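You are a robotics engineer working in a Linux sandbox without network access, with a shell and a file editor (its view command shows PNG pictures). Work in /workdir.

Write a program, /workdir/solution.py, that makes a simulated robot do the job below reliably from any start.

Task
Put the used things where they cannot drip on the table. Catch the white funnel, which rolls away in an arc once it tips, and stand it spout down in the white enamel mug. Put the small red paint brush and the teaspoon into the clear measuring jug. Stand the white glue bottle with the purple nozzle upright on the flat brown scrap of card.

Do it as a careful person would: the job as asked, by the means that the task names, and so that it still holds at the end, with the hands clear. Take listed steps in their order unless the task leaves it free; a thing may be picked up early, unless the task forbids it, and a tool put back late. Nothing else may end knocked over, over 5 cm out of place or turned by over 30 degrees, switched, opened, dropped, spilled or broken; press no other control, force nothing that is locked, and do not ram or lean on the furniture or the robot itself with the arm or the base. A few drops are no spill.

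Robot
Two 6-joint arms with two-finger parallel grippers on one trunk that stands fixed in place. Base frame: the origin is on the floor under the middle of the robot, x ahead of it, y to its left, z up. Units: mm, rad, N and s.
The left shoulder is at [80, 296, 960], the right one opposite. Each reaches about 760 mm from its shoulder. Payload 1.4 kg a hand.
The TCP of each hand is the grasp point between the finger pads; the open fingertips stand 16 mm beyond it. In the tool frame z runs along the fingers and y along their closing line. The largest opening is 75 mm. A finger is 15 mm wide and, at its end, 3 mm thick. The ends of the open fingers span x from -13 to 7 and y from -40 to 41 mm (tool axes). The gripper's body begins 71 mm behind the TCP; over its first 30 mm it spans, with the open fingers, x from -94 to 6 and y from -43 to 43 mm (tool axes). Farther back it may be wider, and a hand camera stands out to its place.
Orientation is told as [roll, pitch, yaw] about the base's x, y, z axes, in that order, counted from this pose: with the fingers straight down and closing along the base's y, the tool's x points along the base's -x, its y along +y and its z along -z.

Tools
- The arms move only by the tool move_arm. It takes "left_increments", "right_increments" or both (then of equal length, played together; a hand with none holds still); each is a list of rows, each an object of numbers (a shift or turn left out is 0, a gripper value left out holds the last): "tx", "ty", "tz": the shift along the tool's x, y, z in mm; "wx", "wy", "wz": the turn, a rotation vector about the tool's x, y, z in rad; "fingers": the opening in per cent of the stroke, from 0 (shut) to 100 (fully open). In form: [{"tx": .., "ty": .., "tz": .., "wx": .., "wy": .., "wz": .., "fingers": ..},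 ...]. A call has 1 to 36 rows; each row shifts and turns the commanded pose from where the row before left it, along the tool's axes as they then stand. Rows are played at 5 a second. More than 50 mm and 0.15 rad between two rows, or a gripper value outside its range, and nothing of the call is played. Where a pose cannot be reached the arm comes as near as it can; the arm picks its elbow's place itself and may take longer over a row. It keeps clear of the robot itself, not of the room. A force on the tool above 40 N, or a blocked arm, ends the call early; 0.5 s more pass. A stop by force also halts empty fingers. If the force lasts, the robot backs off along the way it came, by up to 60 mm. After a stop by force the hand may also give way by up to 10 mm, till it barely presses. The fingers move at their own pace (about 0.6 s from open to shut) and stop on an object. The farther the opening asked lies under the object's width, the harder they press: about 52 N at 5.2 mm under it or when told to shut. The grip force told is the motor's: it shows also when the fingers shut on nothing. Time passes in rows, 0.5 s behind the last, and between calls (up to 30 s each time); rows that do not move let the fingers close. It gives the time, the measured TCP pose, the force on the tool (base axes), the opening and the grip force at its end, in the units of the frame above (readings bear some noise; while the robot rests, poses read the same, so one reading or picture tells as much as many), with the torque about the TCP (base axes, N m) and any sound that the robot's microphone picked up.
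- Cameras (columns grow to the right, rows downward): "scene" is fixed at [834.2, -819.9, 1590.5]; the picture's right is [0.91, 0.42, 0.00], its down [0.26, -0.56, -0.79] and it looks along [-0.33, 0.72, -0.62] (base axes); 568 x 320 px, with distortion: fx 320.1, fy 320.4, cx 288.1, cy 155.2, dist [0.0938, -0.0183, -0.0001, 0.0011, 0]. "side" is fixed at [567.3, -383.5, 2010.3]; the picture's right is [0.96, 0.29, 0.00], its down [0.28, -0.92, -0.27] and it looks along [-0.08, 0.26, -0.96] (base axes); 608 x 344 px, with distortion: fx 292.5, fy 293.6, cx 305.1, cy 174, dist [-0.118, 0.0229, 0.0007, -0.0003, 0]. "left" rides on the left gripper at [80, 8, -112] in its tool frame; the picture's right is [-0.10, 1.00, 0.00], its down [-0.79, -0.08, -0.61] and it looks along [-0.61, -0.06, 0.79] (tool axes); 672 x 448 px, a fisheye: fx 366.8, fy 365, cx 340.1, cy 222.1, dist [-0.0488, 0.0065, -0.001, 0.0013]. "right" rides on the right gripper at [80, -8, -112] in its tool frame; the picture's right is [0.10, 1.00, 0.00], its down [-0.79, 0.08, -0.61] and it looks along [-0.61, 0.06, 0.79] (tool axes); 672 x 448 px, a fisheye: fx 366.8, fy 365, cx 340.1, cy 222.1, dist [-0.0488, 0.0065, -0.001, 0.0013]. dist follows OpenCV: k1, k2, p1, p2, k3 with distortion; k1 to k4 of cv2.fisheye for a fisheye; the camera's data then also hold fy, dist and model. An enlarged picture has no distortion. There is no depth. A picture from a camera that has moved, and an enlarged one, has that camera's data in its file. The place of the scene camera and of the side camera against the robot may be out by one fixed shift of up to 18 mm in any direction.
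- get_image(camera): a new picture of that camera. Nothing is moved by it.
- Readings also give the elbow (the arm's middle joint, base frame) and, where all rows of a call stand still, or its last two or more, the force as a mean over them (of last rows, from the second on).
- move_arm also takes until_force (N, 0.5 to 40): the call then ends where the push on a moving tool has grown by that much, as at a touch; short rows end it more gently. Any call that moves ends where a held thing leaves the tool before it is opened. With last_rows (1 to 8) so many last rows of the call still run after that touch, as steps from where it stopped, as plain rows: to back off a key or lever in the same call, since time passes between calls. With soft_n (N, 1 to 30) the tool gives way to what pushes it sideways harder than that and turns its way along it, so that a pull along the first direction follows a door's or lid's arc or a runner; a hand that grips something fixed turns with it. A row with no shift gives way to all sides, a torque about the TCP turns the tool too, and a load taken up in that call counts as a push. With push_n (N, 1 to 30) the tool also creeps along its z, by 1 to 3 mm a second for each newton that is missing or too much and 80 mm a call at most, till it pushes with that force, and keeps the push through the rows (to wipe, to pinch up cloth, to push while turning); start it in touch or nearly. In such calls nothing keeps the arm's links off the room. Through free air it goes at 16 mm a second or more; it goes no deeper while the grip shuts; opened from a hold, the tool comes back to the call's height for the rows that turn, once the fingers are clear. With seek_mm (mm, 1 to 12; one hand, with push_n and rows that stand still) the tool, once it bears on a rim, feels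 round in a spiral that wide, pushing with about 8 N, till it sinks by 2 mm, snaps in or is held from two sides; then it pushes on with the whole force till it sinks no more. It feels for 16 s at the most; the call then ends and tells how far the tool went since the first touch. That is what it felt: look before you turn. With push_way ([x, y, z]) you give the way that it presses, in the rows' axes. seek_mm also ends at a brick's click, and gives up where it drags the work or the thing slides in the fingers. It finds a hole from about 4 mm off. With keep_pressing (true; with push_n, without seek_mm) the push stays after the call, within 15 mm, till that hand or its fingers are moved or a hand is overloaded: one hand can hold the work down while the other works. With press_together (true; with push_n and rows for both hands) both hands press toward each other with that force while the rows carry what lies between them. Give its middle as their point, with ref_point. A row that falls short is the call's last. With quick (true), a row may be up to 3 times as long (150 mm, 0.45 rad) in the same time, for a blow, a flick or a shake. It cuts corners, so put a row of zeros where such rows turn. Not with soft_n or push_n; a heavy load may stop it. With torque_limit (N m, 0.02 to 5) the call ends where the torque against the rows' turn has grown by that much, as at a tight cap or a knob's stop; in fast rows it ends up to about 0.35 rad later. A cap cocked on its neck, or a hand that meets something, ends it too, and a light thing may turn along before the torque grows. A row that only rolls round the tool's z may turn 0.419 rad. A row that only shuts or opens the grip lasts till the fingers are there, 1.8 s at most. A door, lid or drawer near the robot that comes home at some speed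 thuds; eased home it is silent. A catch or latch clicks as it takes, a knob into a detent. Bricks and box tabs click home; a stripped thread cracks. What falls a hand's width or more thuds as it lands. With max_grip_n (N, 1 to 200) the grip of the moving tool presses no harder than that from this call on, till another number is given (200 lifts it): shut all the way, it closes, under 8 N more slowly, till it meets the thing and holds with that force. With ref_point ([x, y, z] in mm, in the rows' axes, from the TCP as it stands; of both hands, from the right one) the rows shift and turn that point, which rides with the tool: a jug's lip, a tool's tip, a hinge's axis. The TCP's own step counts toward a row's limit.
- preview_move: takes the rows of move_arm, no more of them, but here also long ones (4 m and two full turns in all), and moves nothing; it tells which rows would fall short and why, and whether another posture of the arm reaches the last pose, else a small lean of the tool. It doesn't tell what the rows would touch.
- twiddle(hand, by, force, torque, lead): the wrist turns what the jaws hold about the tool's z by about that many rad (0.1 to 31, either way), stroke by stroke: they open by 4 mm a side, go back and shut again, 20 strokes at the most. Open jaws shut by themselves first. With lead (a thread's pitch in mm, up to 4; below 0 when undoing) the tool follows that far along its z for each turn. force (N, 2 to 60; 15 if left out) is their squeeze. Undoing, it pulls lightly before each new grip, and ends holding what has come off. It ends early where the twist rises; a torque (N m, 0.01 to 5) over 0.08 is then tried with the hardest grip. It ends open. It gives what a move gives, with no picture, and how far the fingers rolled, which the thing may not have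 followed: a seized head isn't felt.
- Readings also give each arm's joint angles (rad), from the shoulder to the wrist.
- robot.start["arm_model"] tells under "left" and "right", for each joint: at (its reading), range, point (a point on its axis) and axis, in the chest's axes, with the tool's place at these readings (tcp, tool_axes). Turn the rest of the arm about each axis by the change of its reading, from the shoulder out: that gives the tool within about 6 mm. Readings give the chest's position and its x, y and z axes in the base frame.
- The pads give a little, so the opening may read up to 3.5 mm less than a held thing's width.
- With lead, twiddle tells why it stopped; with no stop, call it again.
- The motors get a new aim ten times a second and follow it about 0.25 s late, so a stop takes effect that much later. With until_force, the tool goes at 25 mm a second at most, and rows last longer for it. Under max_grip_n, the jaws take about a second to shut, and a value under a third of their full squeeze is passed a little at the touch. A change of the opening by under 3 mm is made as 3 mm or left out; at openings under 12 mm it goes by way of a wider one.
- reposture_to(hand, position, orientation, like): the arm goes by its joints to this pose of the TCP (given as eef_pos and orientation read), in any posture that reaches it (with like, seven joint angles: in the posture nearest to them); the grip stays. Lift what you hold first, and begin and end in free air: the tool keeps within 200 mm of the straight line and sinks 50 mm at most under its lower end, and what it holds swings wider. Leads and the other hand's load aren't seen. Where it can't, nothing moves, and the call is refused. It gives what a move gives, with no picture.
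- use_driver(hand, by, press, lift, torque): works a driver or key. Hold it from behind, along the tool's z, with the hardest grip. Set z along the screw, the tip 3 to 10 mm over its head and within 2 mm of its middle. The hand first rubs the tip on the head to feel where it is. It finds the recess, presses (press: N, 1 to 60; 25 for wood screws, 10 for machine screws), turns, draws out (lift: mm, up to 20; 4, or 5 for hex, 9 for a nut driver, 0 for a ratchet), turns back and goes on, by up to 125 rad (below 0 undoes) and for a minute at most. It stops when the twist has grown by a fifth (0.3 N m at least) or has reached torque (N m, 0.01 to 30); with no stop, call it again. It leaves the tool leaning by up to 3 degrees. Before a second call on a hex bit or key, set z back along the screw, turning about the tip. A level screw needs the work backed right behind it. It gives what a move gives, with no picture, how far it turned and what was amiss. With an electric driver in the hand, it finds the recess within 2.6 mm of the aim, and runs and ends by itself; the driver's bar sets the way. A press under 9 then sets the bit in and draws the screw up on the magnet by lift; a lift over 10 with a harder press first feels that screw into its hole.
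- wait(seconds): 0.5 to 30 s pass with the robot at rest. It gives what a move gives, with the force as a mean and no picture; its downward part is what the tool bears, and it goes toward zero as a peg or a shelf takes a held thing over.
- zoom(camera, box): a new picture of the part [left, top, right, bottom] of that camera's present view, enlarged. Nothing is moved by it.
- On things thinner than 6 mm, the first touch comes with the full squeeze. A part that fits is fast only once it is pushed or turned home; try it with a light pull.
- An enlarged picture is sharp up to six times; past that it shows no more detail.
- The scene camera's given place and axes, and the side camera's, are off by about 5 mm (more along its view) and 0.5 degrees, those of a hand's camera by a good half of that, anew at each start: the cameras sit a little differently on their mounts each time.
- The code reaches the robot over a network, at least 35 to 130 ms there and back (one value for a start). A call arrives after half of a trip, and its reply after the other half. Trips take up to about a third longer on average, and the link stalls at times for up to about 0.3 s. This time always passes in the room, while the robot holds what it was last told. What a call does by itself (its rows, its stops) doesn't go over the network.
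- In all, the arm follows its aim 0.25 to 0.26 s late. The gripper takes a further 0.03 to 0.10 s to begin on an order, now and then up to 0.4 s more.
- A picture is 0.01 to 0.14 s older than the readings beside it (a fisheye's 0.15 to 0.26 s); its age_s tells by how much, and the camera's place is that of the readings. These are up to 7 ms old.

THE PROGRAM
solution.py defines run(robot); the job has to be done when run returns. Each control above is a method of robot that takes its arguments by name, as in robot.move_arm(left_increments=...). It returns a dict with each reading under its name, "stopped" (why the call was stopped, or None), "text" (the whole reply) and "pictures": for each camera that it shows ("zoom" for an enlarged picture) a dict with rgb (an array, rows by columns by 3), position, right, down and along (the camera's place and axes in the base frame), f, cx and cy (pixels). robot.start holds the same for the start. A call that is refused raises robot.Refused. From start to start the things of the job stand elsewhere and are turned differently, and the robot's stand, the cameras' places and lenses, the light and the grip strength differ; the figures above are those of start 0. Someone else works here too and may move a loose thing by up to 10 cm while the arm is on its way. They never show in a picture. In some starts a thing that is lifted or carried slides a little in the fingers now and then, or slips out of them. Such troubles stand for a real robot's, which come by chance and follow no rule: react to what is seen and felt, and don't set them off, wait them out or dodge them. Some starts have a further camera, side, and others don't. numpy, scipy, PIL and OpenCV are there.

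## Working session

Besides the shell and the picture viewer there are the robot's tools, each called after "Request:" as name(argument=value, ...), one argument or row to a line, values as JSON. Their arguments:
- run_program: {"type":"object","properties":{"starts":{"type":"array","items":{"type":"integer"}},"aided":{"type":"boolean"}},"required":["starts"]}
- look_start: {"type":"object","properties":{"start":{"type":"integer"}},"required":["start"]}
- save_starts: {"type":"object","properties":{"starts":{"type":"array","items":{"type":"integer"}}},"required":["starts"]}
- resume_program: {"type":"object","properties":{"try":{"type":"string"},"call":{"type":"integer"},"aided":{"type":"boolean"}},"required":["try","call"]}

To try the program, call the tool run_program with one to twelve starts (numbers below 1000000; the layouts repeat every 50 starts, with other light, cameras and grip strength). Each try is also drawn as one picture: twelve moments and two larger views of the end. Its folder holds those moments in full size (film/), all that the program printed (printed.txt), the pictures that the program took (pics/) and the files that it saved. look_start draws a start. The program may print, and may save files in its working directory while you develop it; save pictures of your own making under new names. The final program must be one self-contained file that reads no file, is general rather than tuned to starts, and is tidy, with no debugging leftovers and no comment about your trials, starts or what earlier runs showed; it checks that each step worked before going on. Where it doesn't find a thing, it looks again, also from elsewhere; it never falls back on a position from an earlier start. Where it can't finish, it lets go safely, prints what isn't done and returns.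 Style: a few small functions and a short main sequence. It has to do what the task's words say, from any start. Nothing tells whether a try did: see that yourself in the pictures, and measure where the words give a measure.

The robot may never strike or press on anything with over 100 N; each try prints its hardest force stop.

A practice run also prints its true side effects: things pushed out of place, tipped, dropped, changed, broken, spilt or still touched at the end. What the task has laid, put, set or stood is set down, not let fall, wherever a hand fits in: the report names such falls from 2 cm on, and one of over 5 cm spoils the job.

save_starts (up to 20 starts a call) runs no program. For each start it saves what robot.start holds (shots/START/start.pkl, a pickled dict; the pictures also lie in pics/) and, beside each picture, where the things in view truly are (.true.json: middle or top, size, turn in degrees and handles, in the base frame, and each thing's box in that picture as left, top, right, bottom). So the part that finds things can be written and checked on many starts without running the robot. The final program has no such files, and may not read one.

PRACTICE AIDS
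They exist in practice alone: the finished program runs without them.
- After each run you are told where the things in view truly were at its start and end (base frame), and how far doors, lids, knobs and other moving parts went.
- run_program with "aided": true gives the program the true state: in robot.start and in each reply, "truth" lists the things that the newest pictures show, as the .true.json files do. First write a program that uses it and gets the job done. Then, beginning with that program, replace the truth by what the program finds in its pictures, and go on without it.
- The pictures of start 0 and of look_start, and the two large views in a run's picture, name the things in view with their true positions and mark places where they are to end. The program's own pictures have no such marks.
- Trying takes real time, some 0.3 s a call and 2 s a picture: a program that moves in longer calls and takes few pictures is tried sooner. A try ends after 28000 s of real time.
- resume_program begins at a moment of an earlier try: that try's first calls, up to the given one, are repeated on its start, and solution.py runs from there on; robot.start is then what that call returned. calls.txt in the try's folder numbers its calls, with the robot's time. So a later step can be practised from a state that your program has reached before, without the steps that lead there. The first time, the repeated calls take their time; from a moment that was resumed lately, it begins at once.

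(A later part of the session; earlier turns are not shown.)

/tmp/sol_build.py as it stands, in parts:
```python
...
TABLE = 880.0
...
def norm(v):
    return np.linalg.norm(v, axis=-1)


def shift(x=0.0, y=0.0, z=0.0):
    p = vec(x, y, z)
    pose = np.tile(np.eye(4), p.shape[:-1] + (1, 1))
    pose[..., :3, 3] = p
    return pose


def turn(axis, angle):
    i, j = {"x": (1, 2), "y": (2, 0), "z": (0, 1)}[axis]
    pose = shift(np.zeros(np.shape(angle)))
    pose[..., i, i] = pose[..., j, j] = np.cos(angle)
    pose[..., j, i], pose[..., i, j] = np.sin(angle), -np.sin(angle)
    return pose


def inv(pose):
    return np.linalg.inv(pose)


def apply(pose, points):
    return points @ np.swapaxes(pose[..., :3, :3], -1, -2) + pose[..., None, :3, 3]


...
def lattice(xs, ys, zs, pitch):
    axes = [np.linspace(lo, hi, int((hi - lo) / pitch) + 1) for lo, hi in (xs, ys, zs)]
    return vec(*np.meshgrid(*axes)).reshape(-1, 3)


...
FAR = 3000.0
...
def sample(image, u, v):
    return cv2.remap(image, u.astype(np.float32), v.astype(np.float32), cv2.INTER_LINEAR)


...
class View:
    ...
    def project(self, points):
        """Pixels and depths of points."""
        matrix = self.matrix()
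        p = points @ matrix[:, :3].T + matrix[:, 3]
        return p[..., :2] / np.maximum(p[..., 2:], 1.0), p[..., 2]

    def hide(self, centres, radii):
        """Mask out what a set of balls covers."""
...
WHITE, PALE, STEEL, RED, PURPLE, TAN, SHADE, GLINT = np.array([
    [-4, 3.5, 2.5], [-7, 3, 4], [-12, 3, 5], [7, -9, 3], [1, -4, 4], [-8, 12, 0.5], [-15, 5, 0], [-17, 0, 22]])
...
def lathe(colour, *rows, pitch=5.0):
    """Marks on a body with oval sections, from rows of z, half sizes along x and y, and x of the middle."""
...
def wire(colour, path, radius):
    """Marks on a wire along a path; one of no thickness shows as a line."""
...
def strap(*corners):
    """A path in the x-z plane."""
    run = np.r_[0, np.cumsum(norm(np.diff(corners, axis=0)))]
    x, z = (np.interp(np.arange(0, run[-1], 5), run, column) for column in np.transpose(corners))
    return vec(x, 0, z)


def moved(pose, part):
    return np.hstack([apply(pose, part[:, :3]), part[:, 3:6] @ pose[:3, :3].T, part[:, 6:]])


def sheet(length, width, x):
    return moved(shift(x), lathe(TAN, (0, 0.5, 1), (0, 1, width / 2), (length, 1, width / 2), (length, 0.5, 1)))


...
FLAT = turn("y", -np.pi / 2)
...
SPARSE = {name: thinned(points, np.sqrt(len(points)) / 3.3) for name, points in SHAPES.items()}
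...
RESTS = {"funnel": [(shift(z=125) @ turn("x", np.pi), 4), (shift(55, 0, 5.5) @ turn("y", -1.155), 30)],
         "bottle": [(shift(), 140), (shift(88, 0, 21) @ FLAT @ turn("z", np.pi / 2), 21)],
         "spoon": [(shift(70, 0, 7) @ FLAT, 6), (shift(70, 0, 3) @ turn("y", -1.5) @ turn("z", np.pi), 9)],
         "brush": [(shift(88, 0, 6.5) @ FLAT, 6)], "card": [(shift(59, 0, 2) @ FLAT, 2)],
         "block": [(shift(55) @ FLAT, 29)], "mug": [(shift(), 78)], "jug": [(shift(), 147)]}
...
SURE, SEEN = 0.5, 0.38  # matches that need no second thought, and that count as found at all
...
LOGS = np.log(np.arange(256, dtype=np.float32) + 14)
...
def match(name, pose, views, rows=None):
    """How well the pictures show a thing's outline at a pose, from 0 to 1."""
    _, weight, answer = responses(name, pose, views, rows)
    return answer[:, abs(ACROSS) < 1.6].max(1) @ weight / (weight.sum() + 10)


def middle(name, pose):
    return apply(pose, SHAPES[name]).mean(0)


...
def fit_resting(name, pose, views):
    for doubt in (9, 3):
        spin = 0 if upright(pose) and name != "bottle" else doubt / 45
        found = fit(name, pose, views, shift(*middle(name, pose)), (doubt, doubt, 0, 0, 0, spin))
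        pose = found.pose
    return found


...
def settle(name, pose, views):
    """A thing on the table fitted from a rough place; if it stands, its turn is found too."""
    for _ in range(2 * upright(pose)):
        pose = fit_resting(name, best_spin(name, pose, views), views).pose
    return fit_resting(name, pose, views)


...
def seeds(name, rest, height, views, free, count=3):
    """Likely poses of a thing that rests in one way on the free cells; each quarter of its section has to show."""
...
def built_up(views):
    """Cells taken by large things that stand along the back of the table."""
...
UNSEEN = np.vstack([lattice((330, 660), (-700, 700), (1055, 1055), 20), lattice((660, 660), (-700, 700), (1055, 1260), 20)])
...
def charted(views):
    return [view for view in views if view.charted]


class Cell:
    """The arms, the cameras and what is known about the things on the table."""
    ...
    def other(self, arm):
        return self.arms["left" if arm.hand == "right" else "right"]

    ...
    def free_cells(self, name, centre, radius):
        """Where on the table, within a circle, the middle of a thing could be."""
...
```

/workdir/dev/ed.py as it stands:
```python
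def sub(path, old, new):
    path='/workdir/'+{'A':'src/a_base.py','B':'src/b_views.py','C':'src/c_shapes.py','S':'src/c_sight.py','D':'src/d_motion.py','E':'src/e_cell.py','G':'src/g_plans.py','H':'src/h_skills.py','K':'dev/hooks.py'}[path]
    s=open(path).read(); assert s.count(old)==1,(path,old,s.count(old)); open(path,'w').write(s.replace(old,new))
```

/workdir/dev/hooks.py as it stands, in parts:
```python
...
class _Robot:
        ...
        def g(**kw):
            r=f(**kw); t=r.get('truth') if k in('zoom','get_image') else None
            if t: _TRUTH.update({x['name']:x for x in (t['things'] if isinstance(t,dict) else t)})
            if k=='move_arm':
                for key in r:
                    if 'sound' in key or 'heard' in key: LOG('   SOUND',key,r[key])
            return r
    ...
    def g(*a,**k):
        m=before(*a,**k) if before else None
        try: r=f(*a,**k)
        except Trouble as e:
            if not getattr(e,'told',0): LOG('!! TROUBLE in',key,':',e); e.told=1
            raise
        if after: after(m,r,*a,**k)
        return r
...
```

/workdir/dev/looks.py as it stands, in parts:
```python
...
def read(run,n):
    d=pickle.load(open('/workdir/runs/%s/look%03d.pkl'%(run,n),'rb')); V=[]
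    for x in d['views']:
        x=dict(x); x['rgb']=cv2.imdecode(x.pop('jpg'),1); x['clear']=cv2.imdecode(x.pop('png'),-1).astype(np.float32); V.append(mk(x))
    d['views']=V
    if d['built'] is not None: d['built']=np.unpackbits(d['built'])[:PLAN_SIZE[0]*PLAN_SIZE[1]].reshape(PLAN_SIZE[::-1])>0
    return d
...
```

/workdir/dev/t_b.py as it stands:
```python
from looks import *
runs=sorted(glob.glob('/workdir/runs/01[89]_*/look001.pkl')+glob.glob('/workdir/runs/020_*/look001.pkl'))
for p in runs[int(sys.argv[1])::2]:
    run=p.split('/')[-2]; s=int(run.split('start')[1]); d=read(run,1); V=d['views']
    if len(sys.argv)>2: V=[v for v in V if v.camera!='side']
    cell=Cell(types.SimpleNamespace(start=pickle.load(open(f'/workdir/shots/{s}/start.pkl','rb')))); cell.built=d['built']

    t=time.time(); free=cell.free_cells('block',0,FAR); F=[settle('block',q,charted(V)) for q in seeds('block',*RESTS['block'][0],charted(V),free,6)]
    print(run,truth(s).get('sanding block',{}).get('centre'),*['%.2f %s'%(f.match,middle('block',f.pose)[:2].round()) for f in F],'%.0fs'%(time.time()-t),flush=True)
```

```bash
cd /workdir/runs; grep -h -E "locate [a-z]+ .*moved ([3-9][0-9]|[0-9]{3})\.[0-9]" 01[7-9]*/log.txt 02*/log.txt | awk '{print $4}' | sort | uniq -c; cd ../dev; export OMP_NUM_THREADS=1; cat > t_k.py <<'E'
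from looks import *
GRID=lattice((0,0),(-32,32),(8,110),6); RING=lattice((0,0),(-50,50),(-11,129),4); RING=RING[(abs(RING[:,1])>44)|(abs(RING[:,2]-59)>64)]
def plain(pose,views):
    o=[]
    for v in views:
        t=[]
        for pts in (GRID,RING):
            px,dp=v.project(apply(pose,pts)); ok=sample(v.clear,*px.T[:,None])[0]*(dp>30)>np.maximum(dp,0)
            t.append((LOGS[sample(v.rgb,*px.T[:,None])[0]]@TAN)[ok])
        if min(map(len,t))>30: o.append((np.percentile(t[0],25)-np.median(t[1]),len(t[0])))
    o=np.array(o).reshape(-1,2); return o[:,0]@o[:,1]/(o[:,1].sum()+1e-3)
if __name__=='__main__':
  for run in sorted(glob.glob('/workdir/runs/02[01]_*')+glob.glob('/workdir/runs/019_start[124]*'))[int(sys.argv[1])::2]:
    run=run.split('/')[-1]; L=open('/workdir/runs/%s/log.txt'%run).read().split('\n'); ns=[]
    for i,l in enumerate(L):
        if 'look ' in l: n=int(l.split()[3])
        if 'survey dumped' in l: n=int(l.split()[4])
        if 'locate card' in l: ns.append(n)
    if len(ns)<3: continue
    s=int(run.split('start')[1]); P=read(run,2)['things']['card']; o=[]
    for n in [ns[0]]+[k for k in ns if read(run,k)['arms']['left']['thing']=='bottle' or read(run,k)['arms']['right']['thing']=='bottle'][:2]:
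        d=read(run,n); V=charted(d['views'])
        for a in d['arms'].values():
            if a['thing']:
                load=apply(a['pose']@inv(a['hold']),SPARSE[a['thing']]); [v.hide(load,np.full(len(load),8.0)) for v in V]
        cell=Cell(types.SimpleNamespace(start=pickle.load(open(f'/workdir/shots/{s}/start.pkl','rb')))); cell.built=read(run,2)['built']; cell.things=d['things'] or read(run,2)['things']
        f=fit_resting('card',P,V); free=cell.free_cells('card',middle('card',P),FAR if n==1 else 135)
        F=[g for g in (settle('card',q,V) for q in seeds('card',*RESTS['card'][0],V,free,5)) if norm(middle('card',g.pose)-middle('card',P))>12]
        o.append('T %.2f/%.1f F '%(f.match,plain(f.pose,V))+' '.join('%.2f/%.1f'%(g.match,plain(g.pose,V)) for g in sorted(F,key=lambda g:-g.match)[:2]))
    print(run[2:],' | '.join(o),flush=True)
E
(python t_k.py 0 & python t_k.py 1; wait)
```

```text
      1 bottle
      3 brush
      7 card
      2 funnel
      4 spoon
9_start13 T 0.68/3.1 F 0.54/2.6 0.47/2.5 | T 0.62/1.6 F 0.48/0.9 0.32/0.3 | T 0.60/0.9 F 0.42/0.4 0.35/-0.8
9_start1 T 0.67/2.9 F 0.50/2.5 0.43/3.1 | T 0.55/1.7 F 0.45/1.5 0.30/0.3 | T 0.53/1.2 F 0.45/-1.2 0.38/-0.1
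9_start22 T 0.65/2.9 F 0.49/2.4 0.43/1.8 | T 0.50/0.7 F 0.40/-0.6 0.35/-0.1 | T 0.46/-0.0 F 0.33/-0.3 0.24/-0.8
9_start17 T 0.65/3.1 F 0.49/2.4 0.46/2.3 | T 0.54/2.4 F 0.37/-0.1 0.25/-2.1 | T 0.52/2.2 F 0.34/-0.1 0.24/-2.1
9_start27 T 0.69/3.1 F 0.56/2.7 0.47/2.5 | T 0.52/1.1 F 0.45/0.3 0.27/-0.9 | T 0.45/0.4 F 0.30/-0.4 0.28/0.7
9_start26 T 0.66/3.2 F 0.51/2.4 0.44/4.0 | T 0.62/2.6 F 0.52/1.5 0.46/0.6 | T 0.57/1.5 F 0.46/0.4 0.44/-1.0
9_start45 T 0.67/3.1 F 0.48/2.6 0.46/2.2 | T 0.53/2.1 F 0.42/-0.8 0.41/0.4 | T 0.45/0.0 F 0.45/-0.7 0.38/-0.2
9_start41 T 0.66/3.1 F 0.47/2.6 0.46/2.7 | T 0.64/1.4 F 0.41/0.2 0.35/-0.8 | T 0.61/1.2 F 0.39/0.0 0.34/-0.6
0_start17 T 0.64/3.1 F 0.49/2.5 0.45/2.4 | T 0.54/1.6 F 0.36/0.1 0.22/-2.3 | T 0.51/1.4 F 0.34/-0.1 0.23/-0.5
0_start26 T 0.67/3.2 F 0.51/2.6 0.44/3.7 | T 0.62/2.3 F 0.53/1.6 0.48/0.5 | T 0.58/1.8 F 0.48/-1.7 0.47/0.1
0_start31 T 0.70/3.1 F 0.57/2.9 0.50/2.4 | T 0.67/2.1 F 0.46/1.1 0.27/-0.4 | T 0.66/1.3 F 0.49/0.6 0.31/-0.6
0_start36 T 0.69/3.3 F 0.55/2.9 0.47/2.7 | T 0.63/2.0 F 0.48/1.4 0.32/0.2 | T 0.61/1.2 F 0.39/0.0 0.33/-0.9
0_start49 T 0.63/2.7 F 0.52/2.5 0.44/3.4 | T 0.47/0.1 F 0.40/0.4 0.25/-0.7 | T 0.46/-0.0 F 0.36/-0.4 0.27/-1.9
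0_start7 T 0.66/2.7 F 0.48/2.1 0.33/-0.5 | T 0.58/1.5 F 0.36/0.3 0.35/-1.3 | T 0.56/0.6 F 0.35/-1.0 0.34/-0.7
1_start12 T 0.69/3.5 F 0.51/2.8 0.44/3.6 | T 0.67/2.3 F 0.61/0.0 0.55/1.6 | T 0.60/1.6 F 0.58/0.7 0.44/-0.1
1_start11 T 0.68/3.3 F 0.52/2.9 0.45/2.7 | T 0.66/2.3 F 0.34/-0.8 0.27/-1.5 | T 0.64/1.6 F 0.34/-1.1 0.32/-0.6
1_start2 T 0.61/3.1 F 0.43/2.3 0.41/3.7 | T 0.47/1.1 F 0.22/-0.5 0.17/-1.4 | T 0.42/-0.2 F 0.25/0.5 0.22/-1.2
1_start5 T 0.66/3.2 F 0.49/2.7 0.40/-0.5 | T 0.46/2.1 F 0.53/-0.8 0.26/-1.5 | T 0.45/-0.4 F 0.52/-0.8 0.36/-0.5
1_start6 T 0.67/3.1 F 0.50/2.7 0.36/5.1 | T 0.56/1.0 F 0.38/0.4 0.34/-1.7 | T 0.51/-0.0 F 0.36/-1.0 0.26/0.1
1_start9 T 0.69/2.8 F 0.52/2.6 0.33/4.8 | T 0.56/0.9 F 0.43/0.6 0.41/-1.3 | T 0.54/0.3 F 0.44/-0.7 0.35/-1.0
```

```bash
cd /workdir/dev; export OMP_NUM_THREADS=1; sed -i "s/plain(g.pose,V)) for g/match('card',g.pose,first)*10) for g/; s/^    s=int(run.split('start')\[1\]);/    first=[v for v in read(run,1)['views'] if v.camera in('side','scene')]; s=int(run.split('start')[1]);/; s/for n in \[ns\[0\]\]+/for n in /; s/'T %.2f\/%.1f F '%(f.match,plain(f.pose,V))+' '.join('%.2f\/%.1f'%(/'T %.2f F '%f.match+' '.join('d%.0f:%.2f\/%.1f'%(norm(middle('card',g.pose)-middle('card',P)),/" t_k.py; sed -i "s#'/workdir/runs/019_start\[124\]\*'#'/workdir/runs/019_start26'#" t_k.py; (python t_k.py 0 & python t_k.py 1; wait); python looks.py 021_start5 33,38,41 right,scene card
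```

```text
9_start26 T 0.62 F d29:0.51/5.1 d42:0.46/3.7 | T 0.57 F d29:0.46/5.3 d114:0.43/3.9
0_start17 T 0.53 F d58:0.37/2.8 d109:0.23/2.0 | T 0.50 F d48:0.32/3.4 d128:0.22/2.3
0_start31 T 0.67 F d31:0.46/5.2 d150:0.25/2.6 | T 0.66 F d18:0.53/5.4 d103:0.31/2.6
0_start26 T 0.62 F d24:0.54/5.3 d38:0.48/3.9 | T 0.58 F d148:0.49/4.2 d31:0.48/5.1
0_start36 T 0.62 F d27:0.46/5.0 d75:0.33/3.0 | T 0.61 F d38:0.39/4.5 d93:0.36/2.6
0_start49 T 0.46 F d94:0.40/2.5 d27:0.25/2.1 | T 0.46 F d94:0.38/2.5 d35:0.24/1.9
0_start7 T 0.58 F d127:0.37/2.7 d39:0.35/3.8 | T 0.55 F d29:0.35/3.3 d99:0.34/2.7
1_start11 T 0.66 F d33:0.33/2.9 d82:0.31/2.6 | T 0.64 F d75:0.36/3.3 d42:0.31/4.2
1_start12 T 0.67 F d120:0.63/4.8 d24:0.54/5.5 | T 0.60 F d125:0.56/4.9 d107:0.44/3.7
1_start2 T 0.47 F d108:0.24/1.9 d144:0.22/1.9 | T 0.41 F d148:0.24/2.1 d34:0.22/1.8
1_start6 T 0.56 F d35:0.39/4.9 d109:0.33/2.6 | T 0.51 F d93:0.35/2.9 d90:0.24/2.1
1_start5 T 0.46 F d118:0.53/4.9 d88:0.29/2.8 | T 0.42 F d119:0.52/5.0 d81:0.35/2.6
1_start9 T 0.56 F d28:0.39/4.7 d92:0.38/3.8 | T 0.54 F d93:0.42/3.7 d85:0.36/3.0
```

View /tmp/a.png

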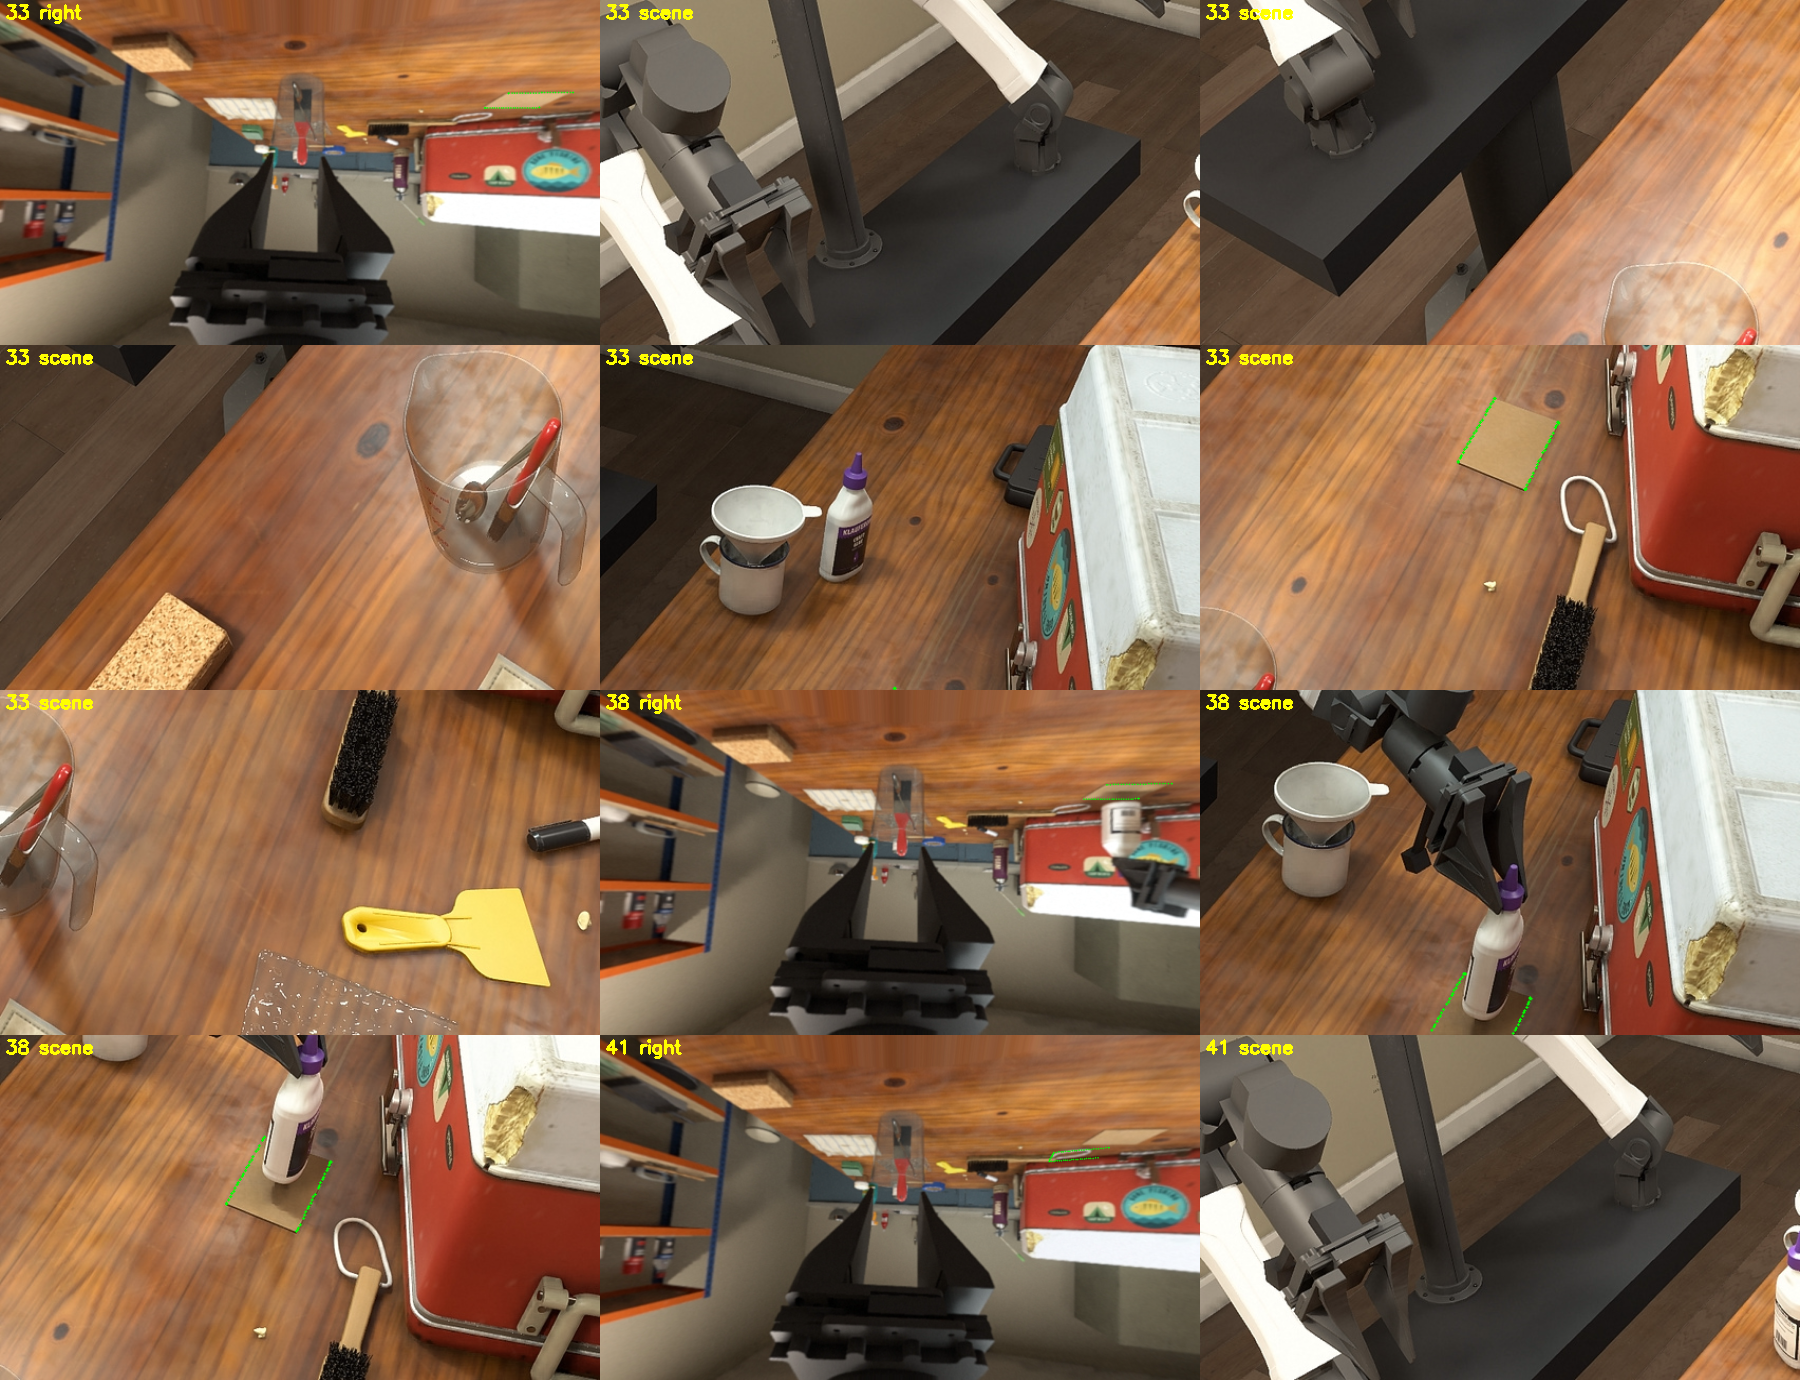

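```bash
cd /workdir/dev; export OMP_NUM_THREADS=1; python - <<'E'
from ed import sub
sub('C','''def sheet(length, width, x):
    return moved(shift(x), lathe(TAN, (0, 0.5, 1), (0, 1, width / 2), (length, 1, width / 2), (length, 0.5, 1)))
''','''def sheet(y, z, x):
    """Marks on the outside of the rim of a tan rectangle with these half sizes."""
    rim = wire(TAN, strap((0, z), (y, z), (y, -z), (-y, -z), (-y, z), (0, z)), 1)
    return moved(shift(x) @ turn("z", np.pi / 2), rim[(rim[:, :3] * rim[:, 3:6]).sum(1) > 2])
''')
sub('C','sheet(118, 78, 0)','sheet(39, 59, 0)')
sub('C','sheet(110, 62, 29)','sheet(30, 54, 29)')
sub('C','"card": [(shift(59, 0, 2) @ FLAT, 2)]','"card": [(shift(z=2) @ FLAT, 2)]')
sub('C','(shift(55) @ FLAT, 29)','(FLAT, 29)')
E
sed -i "s/P=read(run,2)\['things'\]\['card'\];/P=read(run,2)['things']['card']@shift(z=59*(run<'022'));/; s/^    first=\[v for v in read(run,1)\['views'\] if v.camera in('side','scene')\];/    first=[v for v in read(run,1)['views'] if v.camera in('side','scene')];/; s/    for n in \[k for/    for n in ns[:1]+[k for/" t_k.py; (python t_k.py 0 & python t_k.py 1; wait); sed -i 's/free,6)/free,3)/' t_b.py; (python t_b.py 0 & python t_b.py 1; wait) | grep -v '^020' | cut -c1-110
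```

```text
9_start26 T 0.69 F d630:0.50/5.2 d657:0.47/4.8 | T 0.62 F d23:0.43/4.1 d137:0.42/3.3 | T 0.58 F d137:0.42/3.3 d115:0.32/3.0
0_start17 T 0.67 F d21:0.39/3.7 d792:0.36/3.6 | T 0.56 F d25:0.35/3.6 d111:0.25/2.1 | T 0.55 F d121:0.26/2.1 d88:0.25/2.0
0_start26 T 0.69 F d629:0.50/5.2 d657:0.46/4.8 | T 0.64 F d138:0.44/3.4 d21:0.42/4.3 | T 0.61 F d137:0.42/3.4 d35:0.35/2.8
0_start31 T 0.72 F d21:0.44/4.5 d32:0.35/3.6 | T 0.69 F d32:0.36/3.3 d155:0.31/3.1 | T 0.68 F d25:0.39/3.8 d152:0.34/3.2
0_start36 T 0.71 F d22:0.44/4.7 d32:0.34/3.8 | T 0.66 F d148:0.31/2.8 d126:0.28/2.9 | T 0.64 F d128:0.32/3.0 d38:0.32/3.4
0_start49 T 0.64 F d664:0.45/4.1 d21:0.39/3.7 | T 0.49 F d95:0.35/2.6 d29:0.33/3.0 | T 0.50 F d29:0.37/3.0 d96:0.33/2.7
0_start7 T 0.68 F d788:0.42/4.3 d22:0.38/3.6 | T 0.62 F d102:0.36/3.0 d36:0.35/3.2 | T 0.55 F d28:0.44/3.9 d103:0.35/3.1
1_start11 T 0.70 F d790:0.42/4.2 d25:0.38/4.1 | T 0.69 F d29:0.40/4.4 d97:0.40/3.7 | T 0.65 F d102:0.38/3.2 d33:0.32/3.1
1_start12 T 0.72 F d658:0.46/5.1 d21:0.42/4.4 | T 0.65 F d119:0.48/4.1 d27:0.44/4.1 | T 0.63 F d120:0.48/4.2 d27:0.38/3.5
1_start2 T 0.63 F d664:0.45/4.2 d162:0.35/3.0 | T 0.50 F d65:0.25/1.6 d146:0.22/2.0 | T 0.46 F d103:0.23/1.5 d144:0.21/1.8
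1_start6 T 0.69 F d19:0.41/4.2 d162:0.37/3.8 | T 0.57 F d96:0.34/2.8 d97:0.33/2.9 | T 0.55 F d97:0.34/2.8 d96:0.34/2.9
1_start5 T 0.68 F d136:0.43/3.4 d21:0.38/2.7 | T 0.48 F d137:0.47/4.0 d121:0.42/3.8 | T 0.43 F d138:0.47/4.2 d101:0.29/2.4
1_start9 T 0.69 F d19:0.42/4.4 d179:0.36/4.0 | T 0.58 F d103:0.35/2.9 d35:0.32/3.4 | T 0.55 F d103:0.37/3.0 d92:0.35/3.2
018_start10 [480.0, -700.0, 895.0] 0.25 [475.   9.] 0.23 [458. -16.] 0.25 [487. -16.] 4s
018_start1 [480.0, -600.0, 895.0] 0.68 [ 490. -605.] 0.45 [ 490. -572.] 0.25 [588. -41.] 4s
018_start15 [430.0, -650.0, 895.0] 0.67 [ 433. -649.] 0.27 [505.  97.] 0.23 [669.  72.] 4s
018_start24 [430.0, -650.0, 895.0] 0.69 [ 416. -655.] 0.24 [529.  60.] 0.25 [523.  33.] 4s
018_start29 [480.0, -600.0, 895.0] 0.65 [ 467. -607.] 0.46 [ 467. -577.] 0.25 [438. 235.] 4s
018_start3 [430.0, -600.0, 895.0] 0.26 [405. 279.] 0.27 [392.  32.] 0.30 [ 436. -566.] 4s
018_start42 [480.0, -700.0, 895.0] 0.24 [573.  92.] 0.22 [575. 191.] 0.22 [584.  50.] 4s
018_start8 [430.0, -650.0, 895.0] 0.27 [421.  24.] 0.41 [ 452. -611.] 0.27 [399.  50.] 4s
019_start1 [480.0, -600.0, 895.0] 0.67 [ 490. -605.] 0.25 [588. -41.] 0.45 [ 490. -572.] 4s
019_start13 [480.0, -650.0, 895.0] 0.72 [ 478. -647.] 0.49 [ 478. -603.] 0.25 [580.  95.] 4s
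019_start17 [480.0, -650.0, 895.0] 0.64 [ 497. -640.] 0.64 [ 497. -629.] 0.27 [535. -24.] 4s
019_start22 [480.0, -700.0, 895.0] 0.26 [581.  88.] 0.22 [716.  17.] 0.20 [593.  50.] 4s
019_start26 [430.0, -550.0, 895.0] 0.67 [ 431. -543.] 0.26 [533. 144.] 0.50 [ 431. -570.] 4s
019_start27 None 0.23 [563. -55.] 0.25 [556. -85.] 0.25 [544. -38.] 4s
019_start31 [480.0, -700.0, 895.0] 0.34 [819. -25.] 0.25 [535.  64.] 0.24 [547.  19.] 4s
019_start36 [480.0, -650.0, 895.0] 0.64 [ 484. -658.] 0.25 [610.  -8.] 0.30 [715.  95.] 4s
019_start41 [480.0, -600.0, 895.0] 0.74 [ 485. -593.] 0.48 [ 484. -564.] 0.51 [ 485. -618.] 4s
019_start45 [430.0, -600.0, 895.0] 0.42 [ 428. -572.] 0.32 [600. 384.] 0.24 [540.   1.] 4s
019_start49 [480.0, -700.0, 895.0] 0.32 [386. 137.] 0.28 [547.  53.] 0.33 [ 702. -602.] 4s
019_start7 [480.0, -650.0, 895.0] 0.72 [ 485. -641.] 0.43 [ 485. -609.] 0.27 [620. 281.] 4s
```

```bash
cd /workdir/dev; python - <<'E'
from ed import sub
sub('E','''                found = other if other.match > max(found.match, SEEN) + 0.07 else found
''','''                lookalike = match(name, other.pose, self.first_views)
                found = other if other.match > max(found.match, lookalike, SEEN) + 0.07 else found
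''')
sub('E','''            self.built = built_up(fixed + views)
''','''            self.first_views, self.built = fixed, built_up(fixed + views)
''')
sub('E','self.chart, self.built, self.fixtures = None, None, UNSEEN','self.chart, self.first_views, self.built, self.fixtures = None, [], None, UNSEEN')
E
cd ../runs; n=$(grep -n "look 44" 021_start5/log.txt | head -1 | cut -d: -f1); tail -n +$n 021_start5/log.txt | grep -v -E "route|CHOOSE|locate card|DELIVER" | head -70 | cut -c1-170
```

```text
 665  756   look 44 deliver pick_up 3 l -- r [-0.4 -0.4 1.1]
 665  756    displ right scene 0.58 0.28 [0.6 1.8 -0.0]
 665  756    hold bottle w 28.70 m 0.52 0.52 change [1.6 1.7 -0.1] [0.1 0.1 -0.4] err [-3.7 -9.4 -0.8] true tilt 1 yaw 146.0 low 47 est tilt 1
 665  756 CARRY bottle
 665  758  plan bottle left by_cap card 14.57 tool z [1.0 0.2 0.0] [1.0 -0.2 0.0] down [772 56.2 883] [0.0 -0.0 1.0]
 672  762     reach l [0.3 -0.3 0.1] gap 0.4 bias [0.2 0.8 -4.3 -1.8 -0.4 -0.4]
 674  766   look 45 carry check_way 4 l -- r [-1.1 -0.4 1.5]
 674  766    displ right scene scene 0.61 0.35 [2.2 -7.7 4.2]
 674  766    hold bottle w 28.70 m 0.59 0.59 change [-0.4 -0.4 0.5] [0.3 0.3 -0.3] err [-4.4 -9.8 2.2] true tilt 3 yaw 123.0 low 63 est tilt 4
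 674  766 SET_DOWN ('left', 'by_cap', 'card')
 678  768     reach l [-1.6 -0.4 14.2] gap 14.3 bias [-0.1 -1.3 -3.5 -3.2 1.0 0.3]
 680  769     reach l [-0.9 -0.9 1.2] gap 1.7 bias [-0.1 0.4 -3.7 -2.2 0.1 0.3]
 683  773   look 46 set_down check_way 4 l -- r [-0.5 -0.2 0.8]
 683  773    displ right scene scene 0.57 0.44 [0.8 -0.1 0.5]
 683  773    hold bottle w 28.70 m 0.58 0.58 change [0.7 -0.3 0.2] [0.5 0.2 -0.1] err [-4.0 -11.4 2.5] true tilt 1 yaw 125.0 low 19 est tilt 1
 688  776 LET_GO
 691  778     fingers l 70 70.00
 702  785   look 47 deliver in_place 3 l [-2.5 -3.0 1.7] r [-0.3 -0.3 0.8]
 702  792    locate bottle 0.51 first 0.15 false 0.31 moved 100.6 err [-2.6 -8.1 0.0] true tilt 94 yaw 119.0 low -6
 702  792 IN_PLACE bottle False best 0.51 err [-2.6 -8.1 0.0] true tilt 94 yaw 119.0 low -6 est tilt 90
 711  799   look 48 deliver update 8 l [-2.6 -2.7 1.5] r [-1.5 -0.5 1.5]
 711  799    locate bottle 0.51  moved 0.4 err [-2.6 -8.4 0.0] true tilt 94 yaw 119.0 low -6
 785  839 survey dumped 49 16 uncharted 0
 785  840    locate bottle 0.58  moved 1.0 err [-1.8 -7.8 0.0] true tilt 94 yaw 119.0 low -6
 785  844 PICK_UP bottle
 785  846  plan bottle left by_cap card -3.25 tool z [0.5 -0.4 -0.8] [0.9 -0.5 -0.2] down [677 78.1 883] [0.0 0.0 1.0]
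 785  848 TAKE ('left', 'by_cap', 'card')
 794  851     fingers l 70 70.00
 803  857   look 50 take sight 3 l [2.7 0.7 -1.2] r [-0.5 -0.4 0.7]
 803  857    locate bottle 0.55  moved 2.1 err [-0.7 -5.9 0.0] true tilt 94 yaw 119.0 low -6
 803  857    displ left 0.63 0.57 [0.0 1.0 1.2]
 805  857     reach l [-0.9 0.9 -0.7] gap 1.5 bias [-0.2 1.4 -2.0 0.8 -0.3 0.1]
 808  861   look 51 take sight 3 l [3.3 1.3 -1.0] r [-0.3 -0.9 0.6]
 808  861    locate bottle 0.51  moved 1.9 err [-2.1 -7.1 0.0] true tilt 94 yaw 119.0 low -6
 808  861    displ left 0.45 0.54 [-1.2 3.3 -3.8]
 811  862     reach l [-0.7 1.3 -7.8] gap 8.0 bias [-0.2 3.7 -2.4 0.8 -0.2 -0.7]
 814  863 !! TROUBLE in reach : something is in the way of the left arm
 814  863 LET_GO
 815  863     fingers l 70 70.00
 827  871   look 52 deliver update 8 l [-2.3 -3.0 1.1] r [-0.8 -0.7 1.3]
 827  871    locate bottle 0.50  moved 0.9 err [-2.6 -7.9 0.0] true tilt 94 yaw 119.0 low -6
 900  910 survey dumped 53 16 uncharted 0
 900  910    locate bottle 0.58  moved 1.7 err [-1.2 -7.4 0.0] true tilt 94 yaw 119.0 low -6
 900  910 PICK_UP bottle
 900  916  plan bottle left by_cap 50 -16.24 tool z [0.8 -0.1 -0.6] [0.7 -0.3 -0.6] down [556 373 904] [-1.0 -0.1 0.0]
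 900  920  plan bottle right by_cap 50 -39.80 tool z [0.6 0.4 -0.6] [0.6 -0.4 -0.6] down [528 -95.4 902] [-0.8 0.6 0.0]
 900  920 TAKE ('left', 'by_cap', None)
 911  923     fingers l 70 70.00
 919  928   look 54 take sight 3 l [4.5 -3.2 1.0] r [-0.2 -0.3 1.1]
 919  934    locate bottle 0.48 first 0.48 false 0.38 moved 0.8 err [-1.7 -8.1 0.0] true tilt 94 yaw 119.0 low -6
 919  934    displ left 0.46 0.56 [-0.9 1.6 -3.8]
 928  936     reach l [-1.6 0.8 -1.1] gap 2.1 bias [-0.3 1.0 -1.1 1.0 1.0 -0.6]
 930  939   look 55 take sight 3 l -- r [-0.3 -0.8 0.7]
 930  939    locate bottle 0.60  moved 0.9 err [-2.4 -7.7 0.0] true tilt 94 yaw 119.0 low -6
 930  939    displ left 0.52 0.47 [7.4 1.7 0.9]
 936  941 !! TROUBLE in reach : something is in the way of the left arm
 936  941 LET_GO
 937  941     fingers l 70 69.60
 948  949   look 56 deliver update 8 l [-2.6 -2.5 1.2] r [-0.7 -0.2 0.9]
 948  957    locate bottle 0.50 first 0.50 false 0.31 moved 0.2 err [-2.2 -7.8 0.0] true tilt 94 yaw 119.0 low -6
1028  998 survey dumped 57 16 uncharted 0
1028  998    locate bottle 0.59  moved 0.9 err [-1.8 -7.6 0.0] true tilt 94 yaw 119.0 low -6
1028  998 PICK_UP bottle
1028 1000  plan bottle left by_cap card -8.61 tool z [0.5 -0.4 -0.8] [0.8 -0.5 -0.2] down [669 89.4 883] [-0.0 -0.0 1.0]
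1028 1004  plan bottle left by_cap 50 13.37 tool z [0.8 0.0 -0.6] [0.4 -0.6 -0.7] down [488 310 881] [0.0 0.0 1.0]
1028 1008  plan bottle right by_cap 50 -36.69 tool z [0.6 0.4 -0.6] [0.6 -0.4 -0.6] down [495 -101 902] [-0.7 0.7 0.0]
1028 1008 TAKE ('left', 'by_cap', None)
1038 1010     fingers l 70 70.00
1046 1015   look 58 take sight 3 l [5.7 0.4 0.7] r [-0.4 -1.2 1.1]
1046 1015    locate bottle 0.54  moved 2.4 err [0.1 -6.3 0.0] true tilt 94 yaw 119.0 low -6
```

```bash
cd /workdir/dev; python - <<'E'
from ed import sub
sub('D','''        """Least gap of the arm from obstacles and table; so many of its first balls may touch the table."""''','''        """Least gap of the arm from obstacles and table; so many of its first balls may just touch the table."""''')
sub('D','''        return np.min(gaps + [(centres[..., 2] - TABLE - radii)[..., touching:].min(-1)], 0)
''','''        heights = centres[..., 2] - TABLE - radii
        heights[..., :touching] = 4 * (heights[..., :touching] + 6)
        return np.min(gaps + [heights.min(-1)], 0)
''')
E
cd ../runs; for s in 5 6 9 11; do echo == $s; grep -E "FORCED|TROUBLE|plan funnel|IN_PLACE funnel|TAKE" 021_start$s/log.txt | sed -n '/FORCED/,/IN_PLACE funnel True/p' | head -12 | cut -c1-160; done; echo; grep -E "TROUBLE|plan spoon|locate spoon|displ right|fingers r 0|hold spoon|reach r" 021_start12/log.txt | sed -n '/plan spoon/,$p' | head -64 | cut -c1-150
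```

```text
== 5
 211  330 FORCED DROP at [388 137 1140]
 211  330 !! TROUBLE in carry : forced drop
 288  404 IN_PLACE funnel False best 0.63 err [-10.8 -9.3 14.7] true tilt 113 yaw 31.0 low -81 est tilt 66
 299  419  plan funnel right by_rim mug 12.82 tool z [-0.1 0.7 -0.7] [0.6 0.2 -0.7] down [414 218 887] [-0.0 0.0 1.0]
 299  420 TAKE ('right', 'by_rim', 'mug')
 333  452  plan funnel right by_rim mug 31.67 tool z [-0.1 0.7 -0.7] [0.6 0.4 -0.7] down [414 218 887] [-0.0 -0.0 1.0]
 374  488 IN_PLACE funnel True best 0.43 err [-4.8 -19.2 0.8] true tilt 180 yaw 29.0 low 4 est tilt 1
== 6
 141  270 FORCED DROP at [516 79.2 1051]
 141  270 !! TROUBLE in carry : forced drop
 221  350 IN_PLACE funnel False best 0.68 err [-2.2 3.2 0.5] true tilt 0 yaw 48.0 low 0 est tilt 180
 233  369  plan funnel right by_spout 0 31.98 tool z [0.6 0.7 -0.5] [0.2 0.9 -0.2] down [440 10.0 1119] [-0.7 0.7 0.2]
 233  369 TAKE ('right', 'by_spout', None)
 266  401  plan funnel right by_spout 0 32.00 tool z [0.6 0.7 -0.5] [0.3 1.0 -0.1] down [440 -5.0 1180] [-0.7 0.7 0.2]
 278  416  plan funnel left by_rim mug 30.40 tool z [0.6 -0.7 0.3] [0.5 -0.1 -0.9] down [549 308 887] [-0.0 -0.0 1.0]
 278  416 TAKE ('left', 'by_rim', 'mug')
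 314  449  plan funnel left by_rim mug 32.00 tool z [0.6 -0.8 0.3] [0.5 0.1 -0.8] down [549 308 887] [-0.0 0.0 1.0]
 346  474 IN_PLACE funnel True best 0.53 err [-3.9 1.9 1.4] true tilt 180 yaw 126.0 low 4 est tilt 2
== 9
 149  281 FORCED DROP at [458 23.9 1104]
 149  281 !! TROUBLE in carry : forced drop
 232  362 IN_PLACE funnel False unknown
 316  442 !! TROUBLE in deliver : the funnel or the mug is not to be seen
 400  523 !! TROUBLE in deliver : the funnel or the mug is not to be seen
 484  596 !! TROUBLE in deliver : the funnel or the mug is not to be seen
 568  682 !! TROUBLE in deliver : the funnel or the mug is not to be seen
 652  754 !! TROUBLE in deliver : the funnel or the mug is not to be seen
 736  824 !! TROUBLE in deliver : the funnel or the mug is not to be seen
 820  894 !! TROUBLE in deliver : the funnel or the mug is not to be seen
 903  962 !! TROUBLE in deliver : the funnel or the mug is not to be seen
 986 1028 !! TROUBLE in deliver : the funnel or the mug is not to be seen
== 11
 184  312 FORCED DROP at [371 101 1349]
 184  312 !! TROUBLE in carry : forced drop
 261  392 IN_PLACE funnel False best 0.62 err [-7.4 -2.7 0.5] true tilt 0 yaw -31.0 low 0 est tilt 180
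 275  413  plan funnel right by_spout 0 31.99 tool z [0.6 0.6 -0.5] [0.2 1.0 -0.2] down [492 -17.8 1080] [-0.7 0.7 0.2]
 275  413 TAKE ('right', 'by_spout', None)
 304  440  plan funnel right by_spout 0 32.00 tool z [0.6 0.6 -0.5] [0.2 0.9 -0.3] down [520 2.7 1145] [-0.7 0.7 0.2]
 316  452  plan funnel left by_rim mug 30.23 tool z [0.8 -0.5 0.2] [0.5 -0.1 -0.9] down [574 193 887] [0.0 0.0 1.0]
 316  452 TAKE ('left', 'by_rim', 'mug')
 348  480  plan funnel left by_rim mug 32.00 tool z [0.8 -0.5 0.2] [0.5 -0.1 -0.8] down [574 193 887] [-0.0 -0.0 1.0]
 380  508 IN_PLACE funnel True best 0.56 err [-5.3 -3.8 1.6] true tilt 180 yaw 139.0 low 4 est tilt 1

 496  590  plan spoon right by_handle jug 1.71 tool z [0.1 0.1 -1.0] [0.9 -0.3 -0.3] down [618 -248 910] [0.4 -0.1 0.9]
 496  596  plan spoon left by_handle 50 19.57 tool z [-0.1 -0.3 -0.9] [0.2 -0.3 -0.9] down [468 -147 888] [-0.5 0.9 0.0]
 496  603  plan spoon right by_handle 50 26.67 tool z [0.0 0.2 -1.0] [0.1 -0.1 -1.0] down [436 -79.5 888] [0.4 -0.9 0.0]
 524  614    locate spoon 0.55  moved 7.3 err [-3.4 3.4 -0.6] true tilt 0 yaw -107.0 low 0
 524  614    displ right 0.55 0.54 [-0.0 -0.1 -0.2]
 526  615     reach r [-0.1 1.5 0.3] gap 1.5 bias [0.2 1.2 -1.1 0.5 0.2 0.2]
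 528  627    locate spoon 0.49 first 0.49 false 0.47 moved 1.7 err [-3.8 1.7 -0.6] true tilt 0 yaw -107.0 low 0
 528  627    displ right 0.51 0.53 [0.5 1.1 -1.6]
 536  629     reach r [0.5 -1.0 -1.5] gap 1.8 bias [0.0 1.1 -0.6 0.1 0.3 0.4]
 539  630     reach r [-0.4 0.1 -8.0] gap 8.0 bias [0.0 2.4 0.9 -1.6 0.4 -0.0]
 540  630     fingers r 0 1.40
 540  630 !! TROUBLE in take : the fingers missed the spoon
 551  645    locate spoon 0.54  moved 29.2 err [-3.8 -0.7 -0.6] true tilt 13 yaw -92.0 low -3
 551  662  plan spoon left by_handle 50 20.04 tool z [-0.0 -0.3 -0.9] [0.2 -0.3 -0.9] down [466 -141 888] [-0.5 0.9 0.0]
 551  670  plan spoon right by_handle 50 26.78 tool z [0.0 0.2 -1.0] [-0.0 0.2 -1.0] down [491 -237 888] [-0.3 1.0 0.0]
 579  679    locate spoon 0.57  moved 4.5 err [-4.2 3.8 -0.6] true tilt 13 yaw -92.0 low -3
 579  679    displ right 0.58 0.58 [-0.0 -0.1 -0.4]
 581  679     reach r [-1.9 -0.1 -1.8] gap 2.6 bias [0.2 0.5 0.2 -0.3 0.3 -0.2]
 584  682    locate spoon 0.55  moved 2.4 err [-3.9 6.1 -0.6] true tilt 13 yaw -92.0 low -3
 584  682    displ right 0.55 0.56 [-0.3 0.9 -2.2]
 585  683     reach r [-0.8 -0.5 -1.7] gap 1.9 bias [0.1 0.8 0.1 -0.1 0.4 0.1]
 588  683     reach r [-0.6 -0.5 -8.4] gap 8.4 bias [0.0 2.4 1.1 -1.2 0.7 0.3]
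 589  684     fingers r 0 1.80
 589  684 !! TROUBLE in take : the fingers missed the spoon
 601  696    locate spoon 0.57  moved 18.8 err [-2.8 0.7 -0.6] true tilt 13 yaw -104.0 low -3
 601  711  plan spoon left by_handle 50 19.87 tool z [-0.1 -0.3 -1.0] [0.1 -0.2 -1.0] down [466 -141 888] [-0.5 0.9 0.0]
 601  720  plan spoon right by_handle 50 26.67 tool z [0.1 0.2 -1.0] [0.0 0.2 -1.0] down [495 -324 888] [-0.1 1.0 0.0]
 629  729    locate spoon 0.58  moved 3.0 err [-2.6 3.7 -0.6] true tilt 13 yaw -104.0 low -3
 629  729    displ right 0.58 0.59 [0.0 0.0 -0.0]
 634  730     reach r [0.7 0.3 3.6] gap 3.7 bias [0.1 -0.9 0.2 -0.2 0.2 0.1]
 636  733    locate spoon 0.55  moved 2.0 err [-2.5 5.7 -0.6] true tilt 13 yaw -104.0 low -3
 636  733    displ right 0.57 0.57 [-0.0 0.4 -2.9]
 640  735     reach r [0.2 0.7 2.0] gap 2.2 bias [-0.0 0.2 0.5 -0.3 -0.1 0.0]
 642  736     reach r [0.7 0.6 -7.8] gap 7.9 bias [0.0 1.6 1.5 -2.1 -0.3 -0.1]
 643  736     fingers r 0 1.80
 643  736 !! TROUBLE in take : the fingers missed the spoon
 655  747    locate spoon 0.60  moved 24.3 err [-3.7 -3.9 -0.6] true tilt 18 yaw -108.0 low -4
 655  759  plan spoon left by_handle 50 19.86 tool z [-0.1 -0.3 -1.0] [0.2 -0.3 -1.0] down [466 -140 888] [-0.5 0.9 0.0]
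 655  763  plan spoon right by_handle 50 26.90 tool z [0.1 0.2 -1.0] [-0.1 0.2 -1.0] down [466 -141 888] [-0.5 0.9 0.0]
 681  771    locate spoon 0.55  moved 7.4 err [-3.6 3.3 -0.6] true tilt 18 yaw -108.0 low -4
 681  771    displ right 0.53 0.54 [-0.0 -1.3 -1.2]
 683  771     reach r [-1.1 -0.4 -0.9] gap 1.5 bias [0.1 0.4 0.3 -0.5 0.1 0.4]
 685  774    locate spoon 0.56  moved 1.3 err [-4.6 2.5 -0.6] true tilt 18 yaw -108.0 low -4
 685  774    displ right 0.57 0.57 [0.5 1.4 -1.7]
 689  778     reach r [1.1 0.5 1.4] gap 1.8 bias [-0.1 0.4 -0.8 1.2 -0.3 -0.2]
 692  779     reach r [1.2 1.4 -8.5] gap 8.7 bias [-0.0 1.5 1.3 -2.2 -0.5 -0.3]
 692  779     fingers r 0 7.90
 696  781     reach r [-0.7 1.3 9.2] gap 9.3 bias [0.1 -0.5 -0.8 0.7 -0.1 0.3]
 698  785    hold spoon w 7.70 m 0.66 0.65 change [2.5 -0.7 0.6] [0.0 -1.0 0.0] err [-4.1 0.4 -1.4] true tilt 13 yaw -110.0 low 36 est tilt 90
 698  788  plan spoon right by_handle jug 11.95 tool z [0.1 0.1 -1.0] [0.5 0.8 -0.4] down [635 -276 905] [0.3 0.5 0.8]
 707  793     reach r [-0.5 -1.0 -0.6] gap 1.3 bias [-0.3 0.1 0.1 -0.2 0.1 -0.6]
 710  797    hold spoon w 7.70 m 0.44 0.48 0.45 0.48 0.45 0.49 0.45 0.38 change [0.7 0.2 3.1] [-0.0 -1.1 0.1] err [-0.1 8.3 1.5] true tilt 76 yaw -80.
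 712  798     reach r [-0.8 -0.6 5.4] gap 5.5 bias [-0.3 0.2 -1.3 0.9 -0.1 -0.6]
 717  801     reach r [0.6 -0.2 -2.8] gap 2.9 bias [0.1 0.9 -0.6 0.7 -0.3 -0.2]
 782  856    displ right scene 0.35 0.00 [0.0 0.0 0.0]
 797  869    displ right scene scene 0.59 0.00 [-15.2 -3.8 -11.4]
 803  874    displ right scene 0.49 0.00 [-1.0 -0.4 1.0]
```

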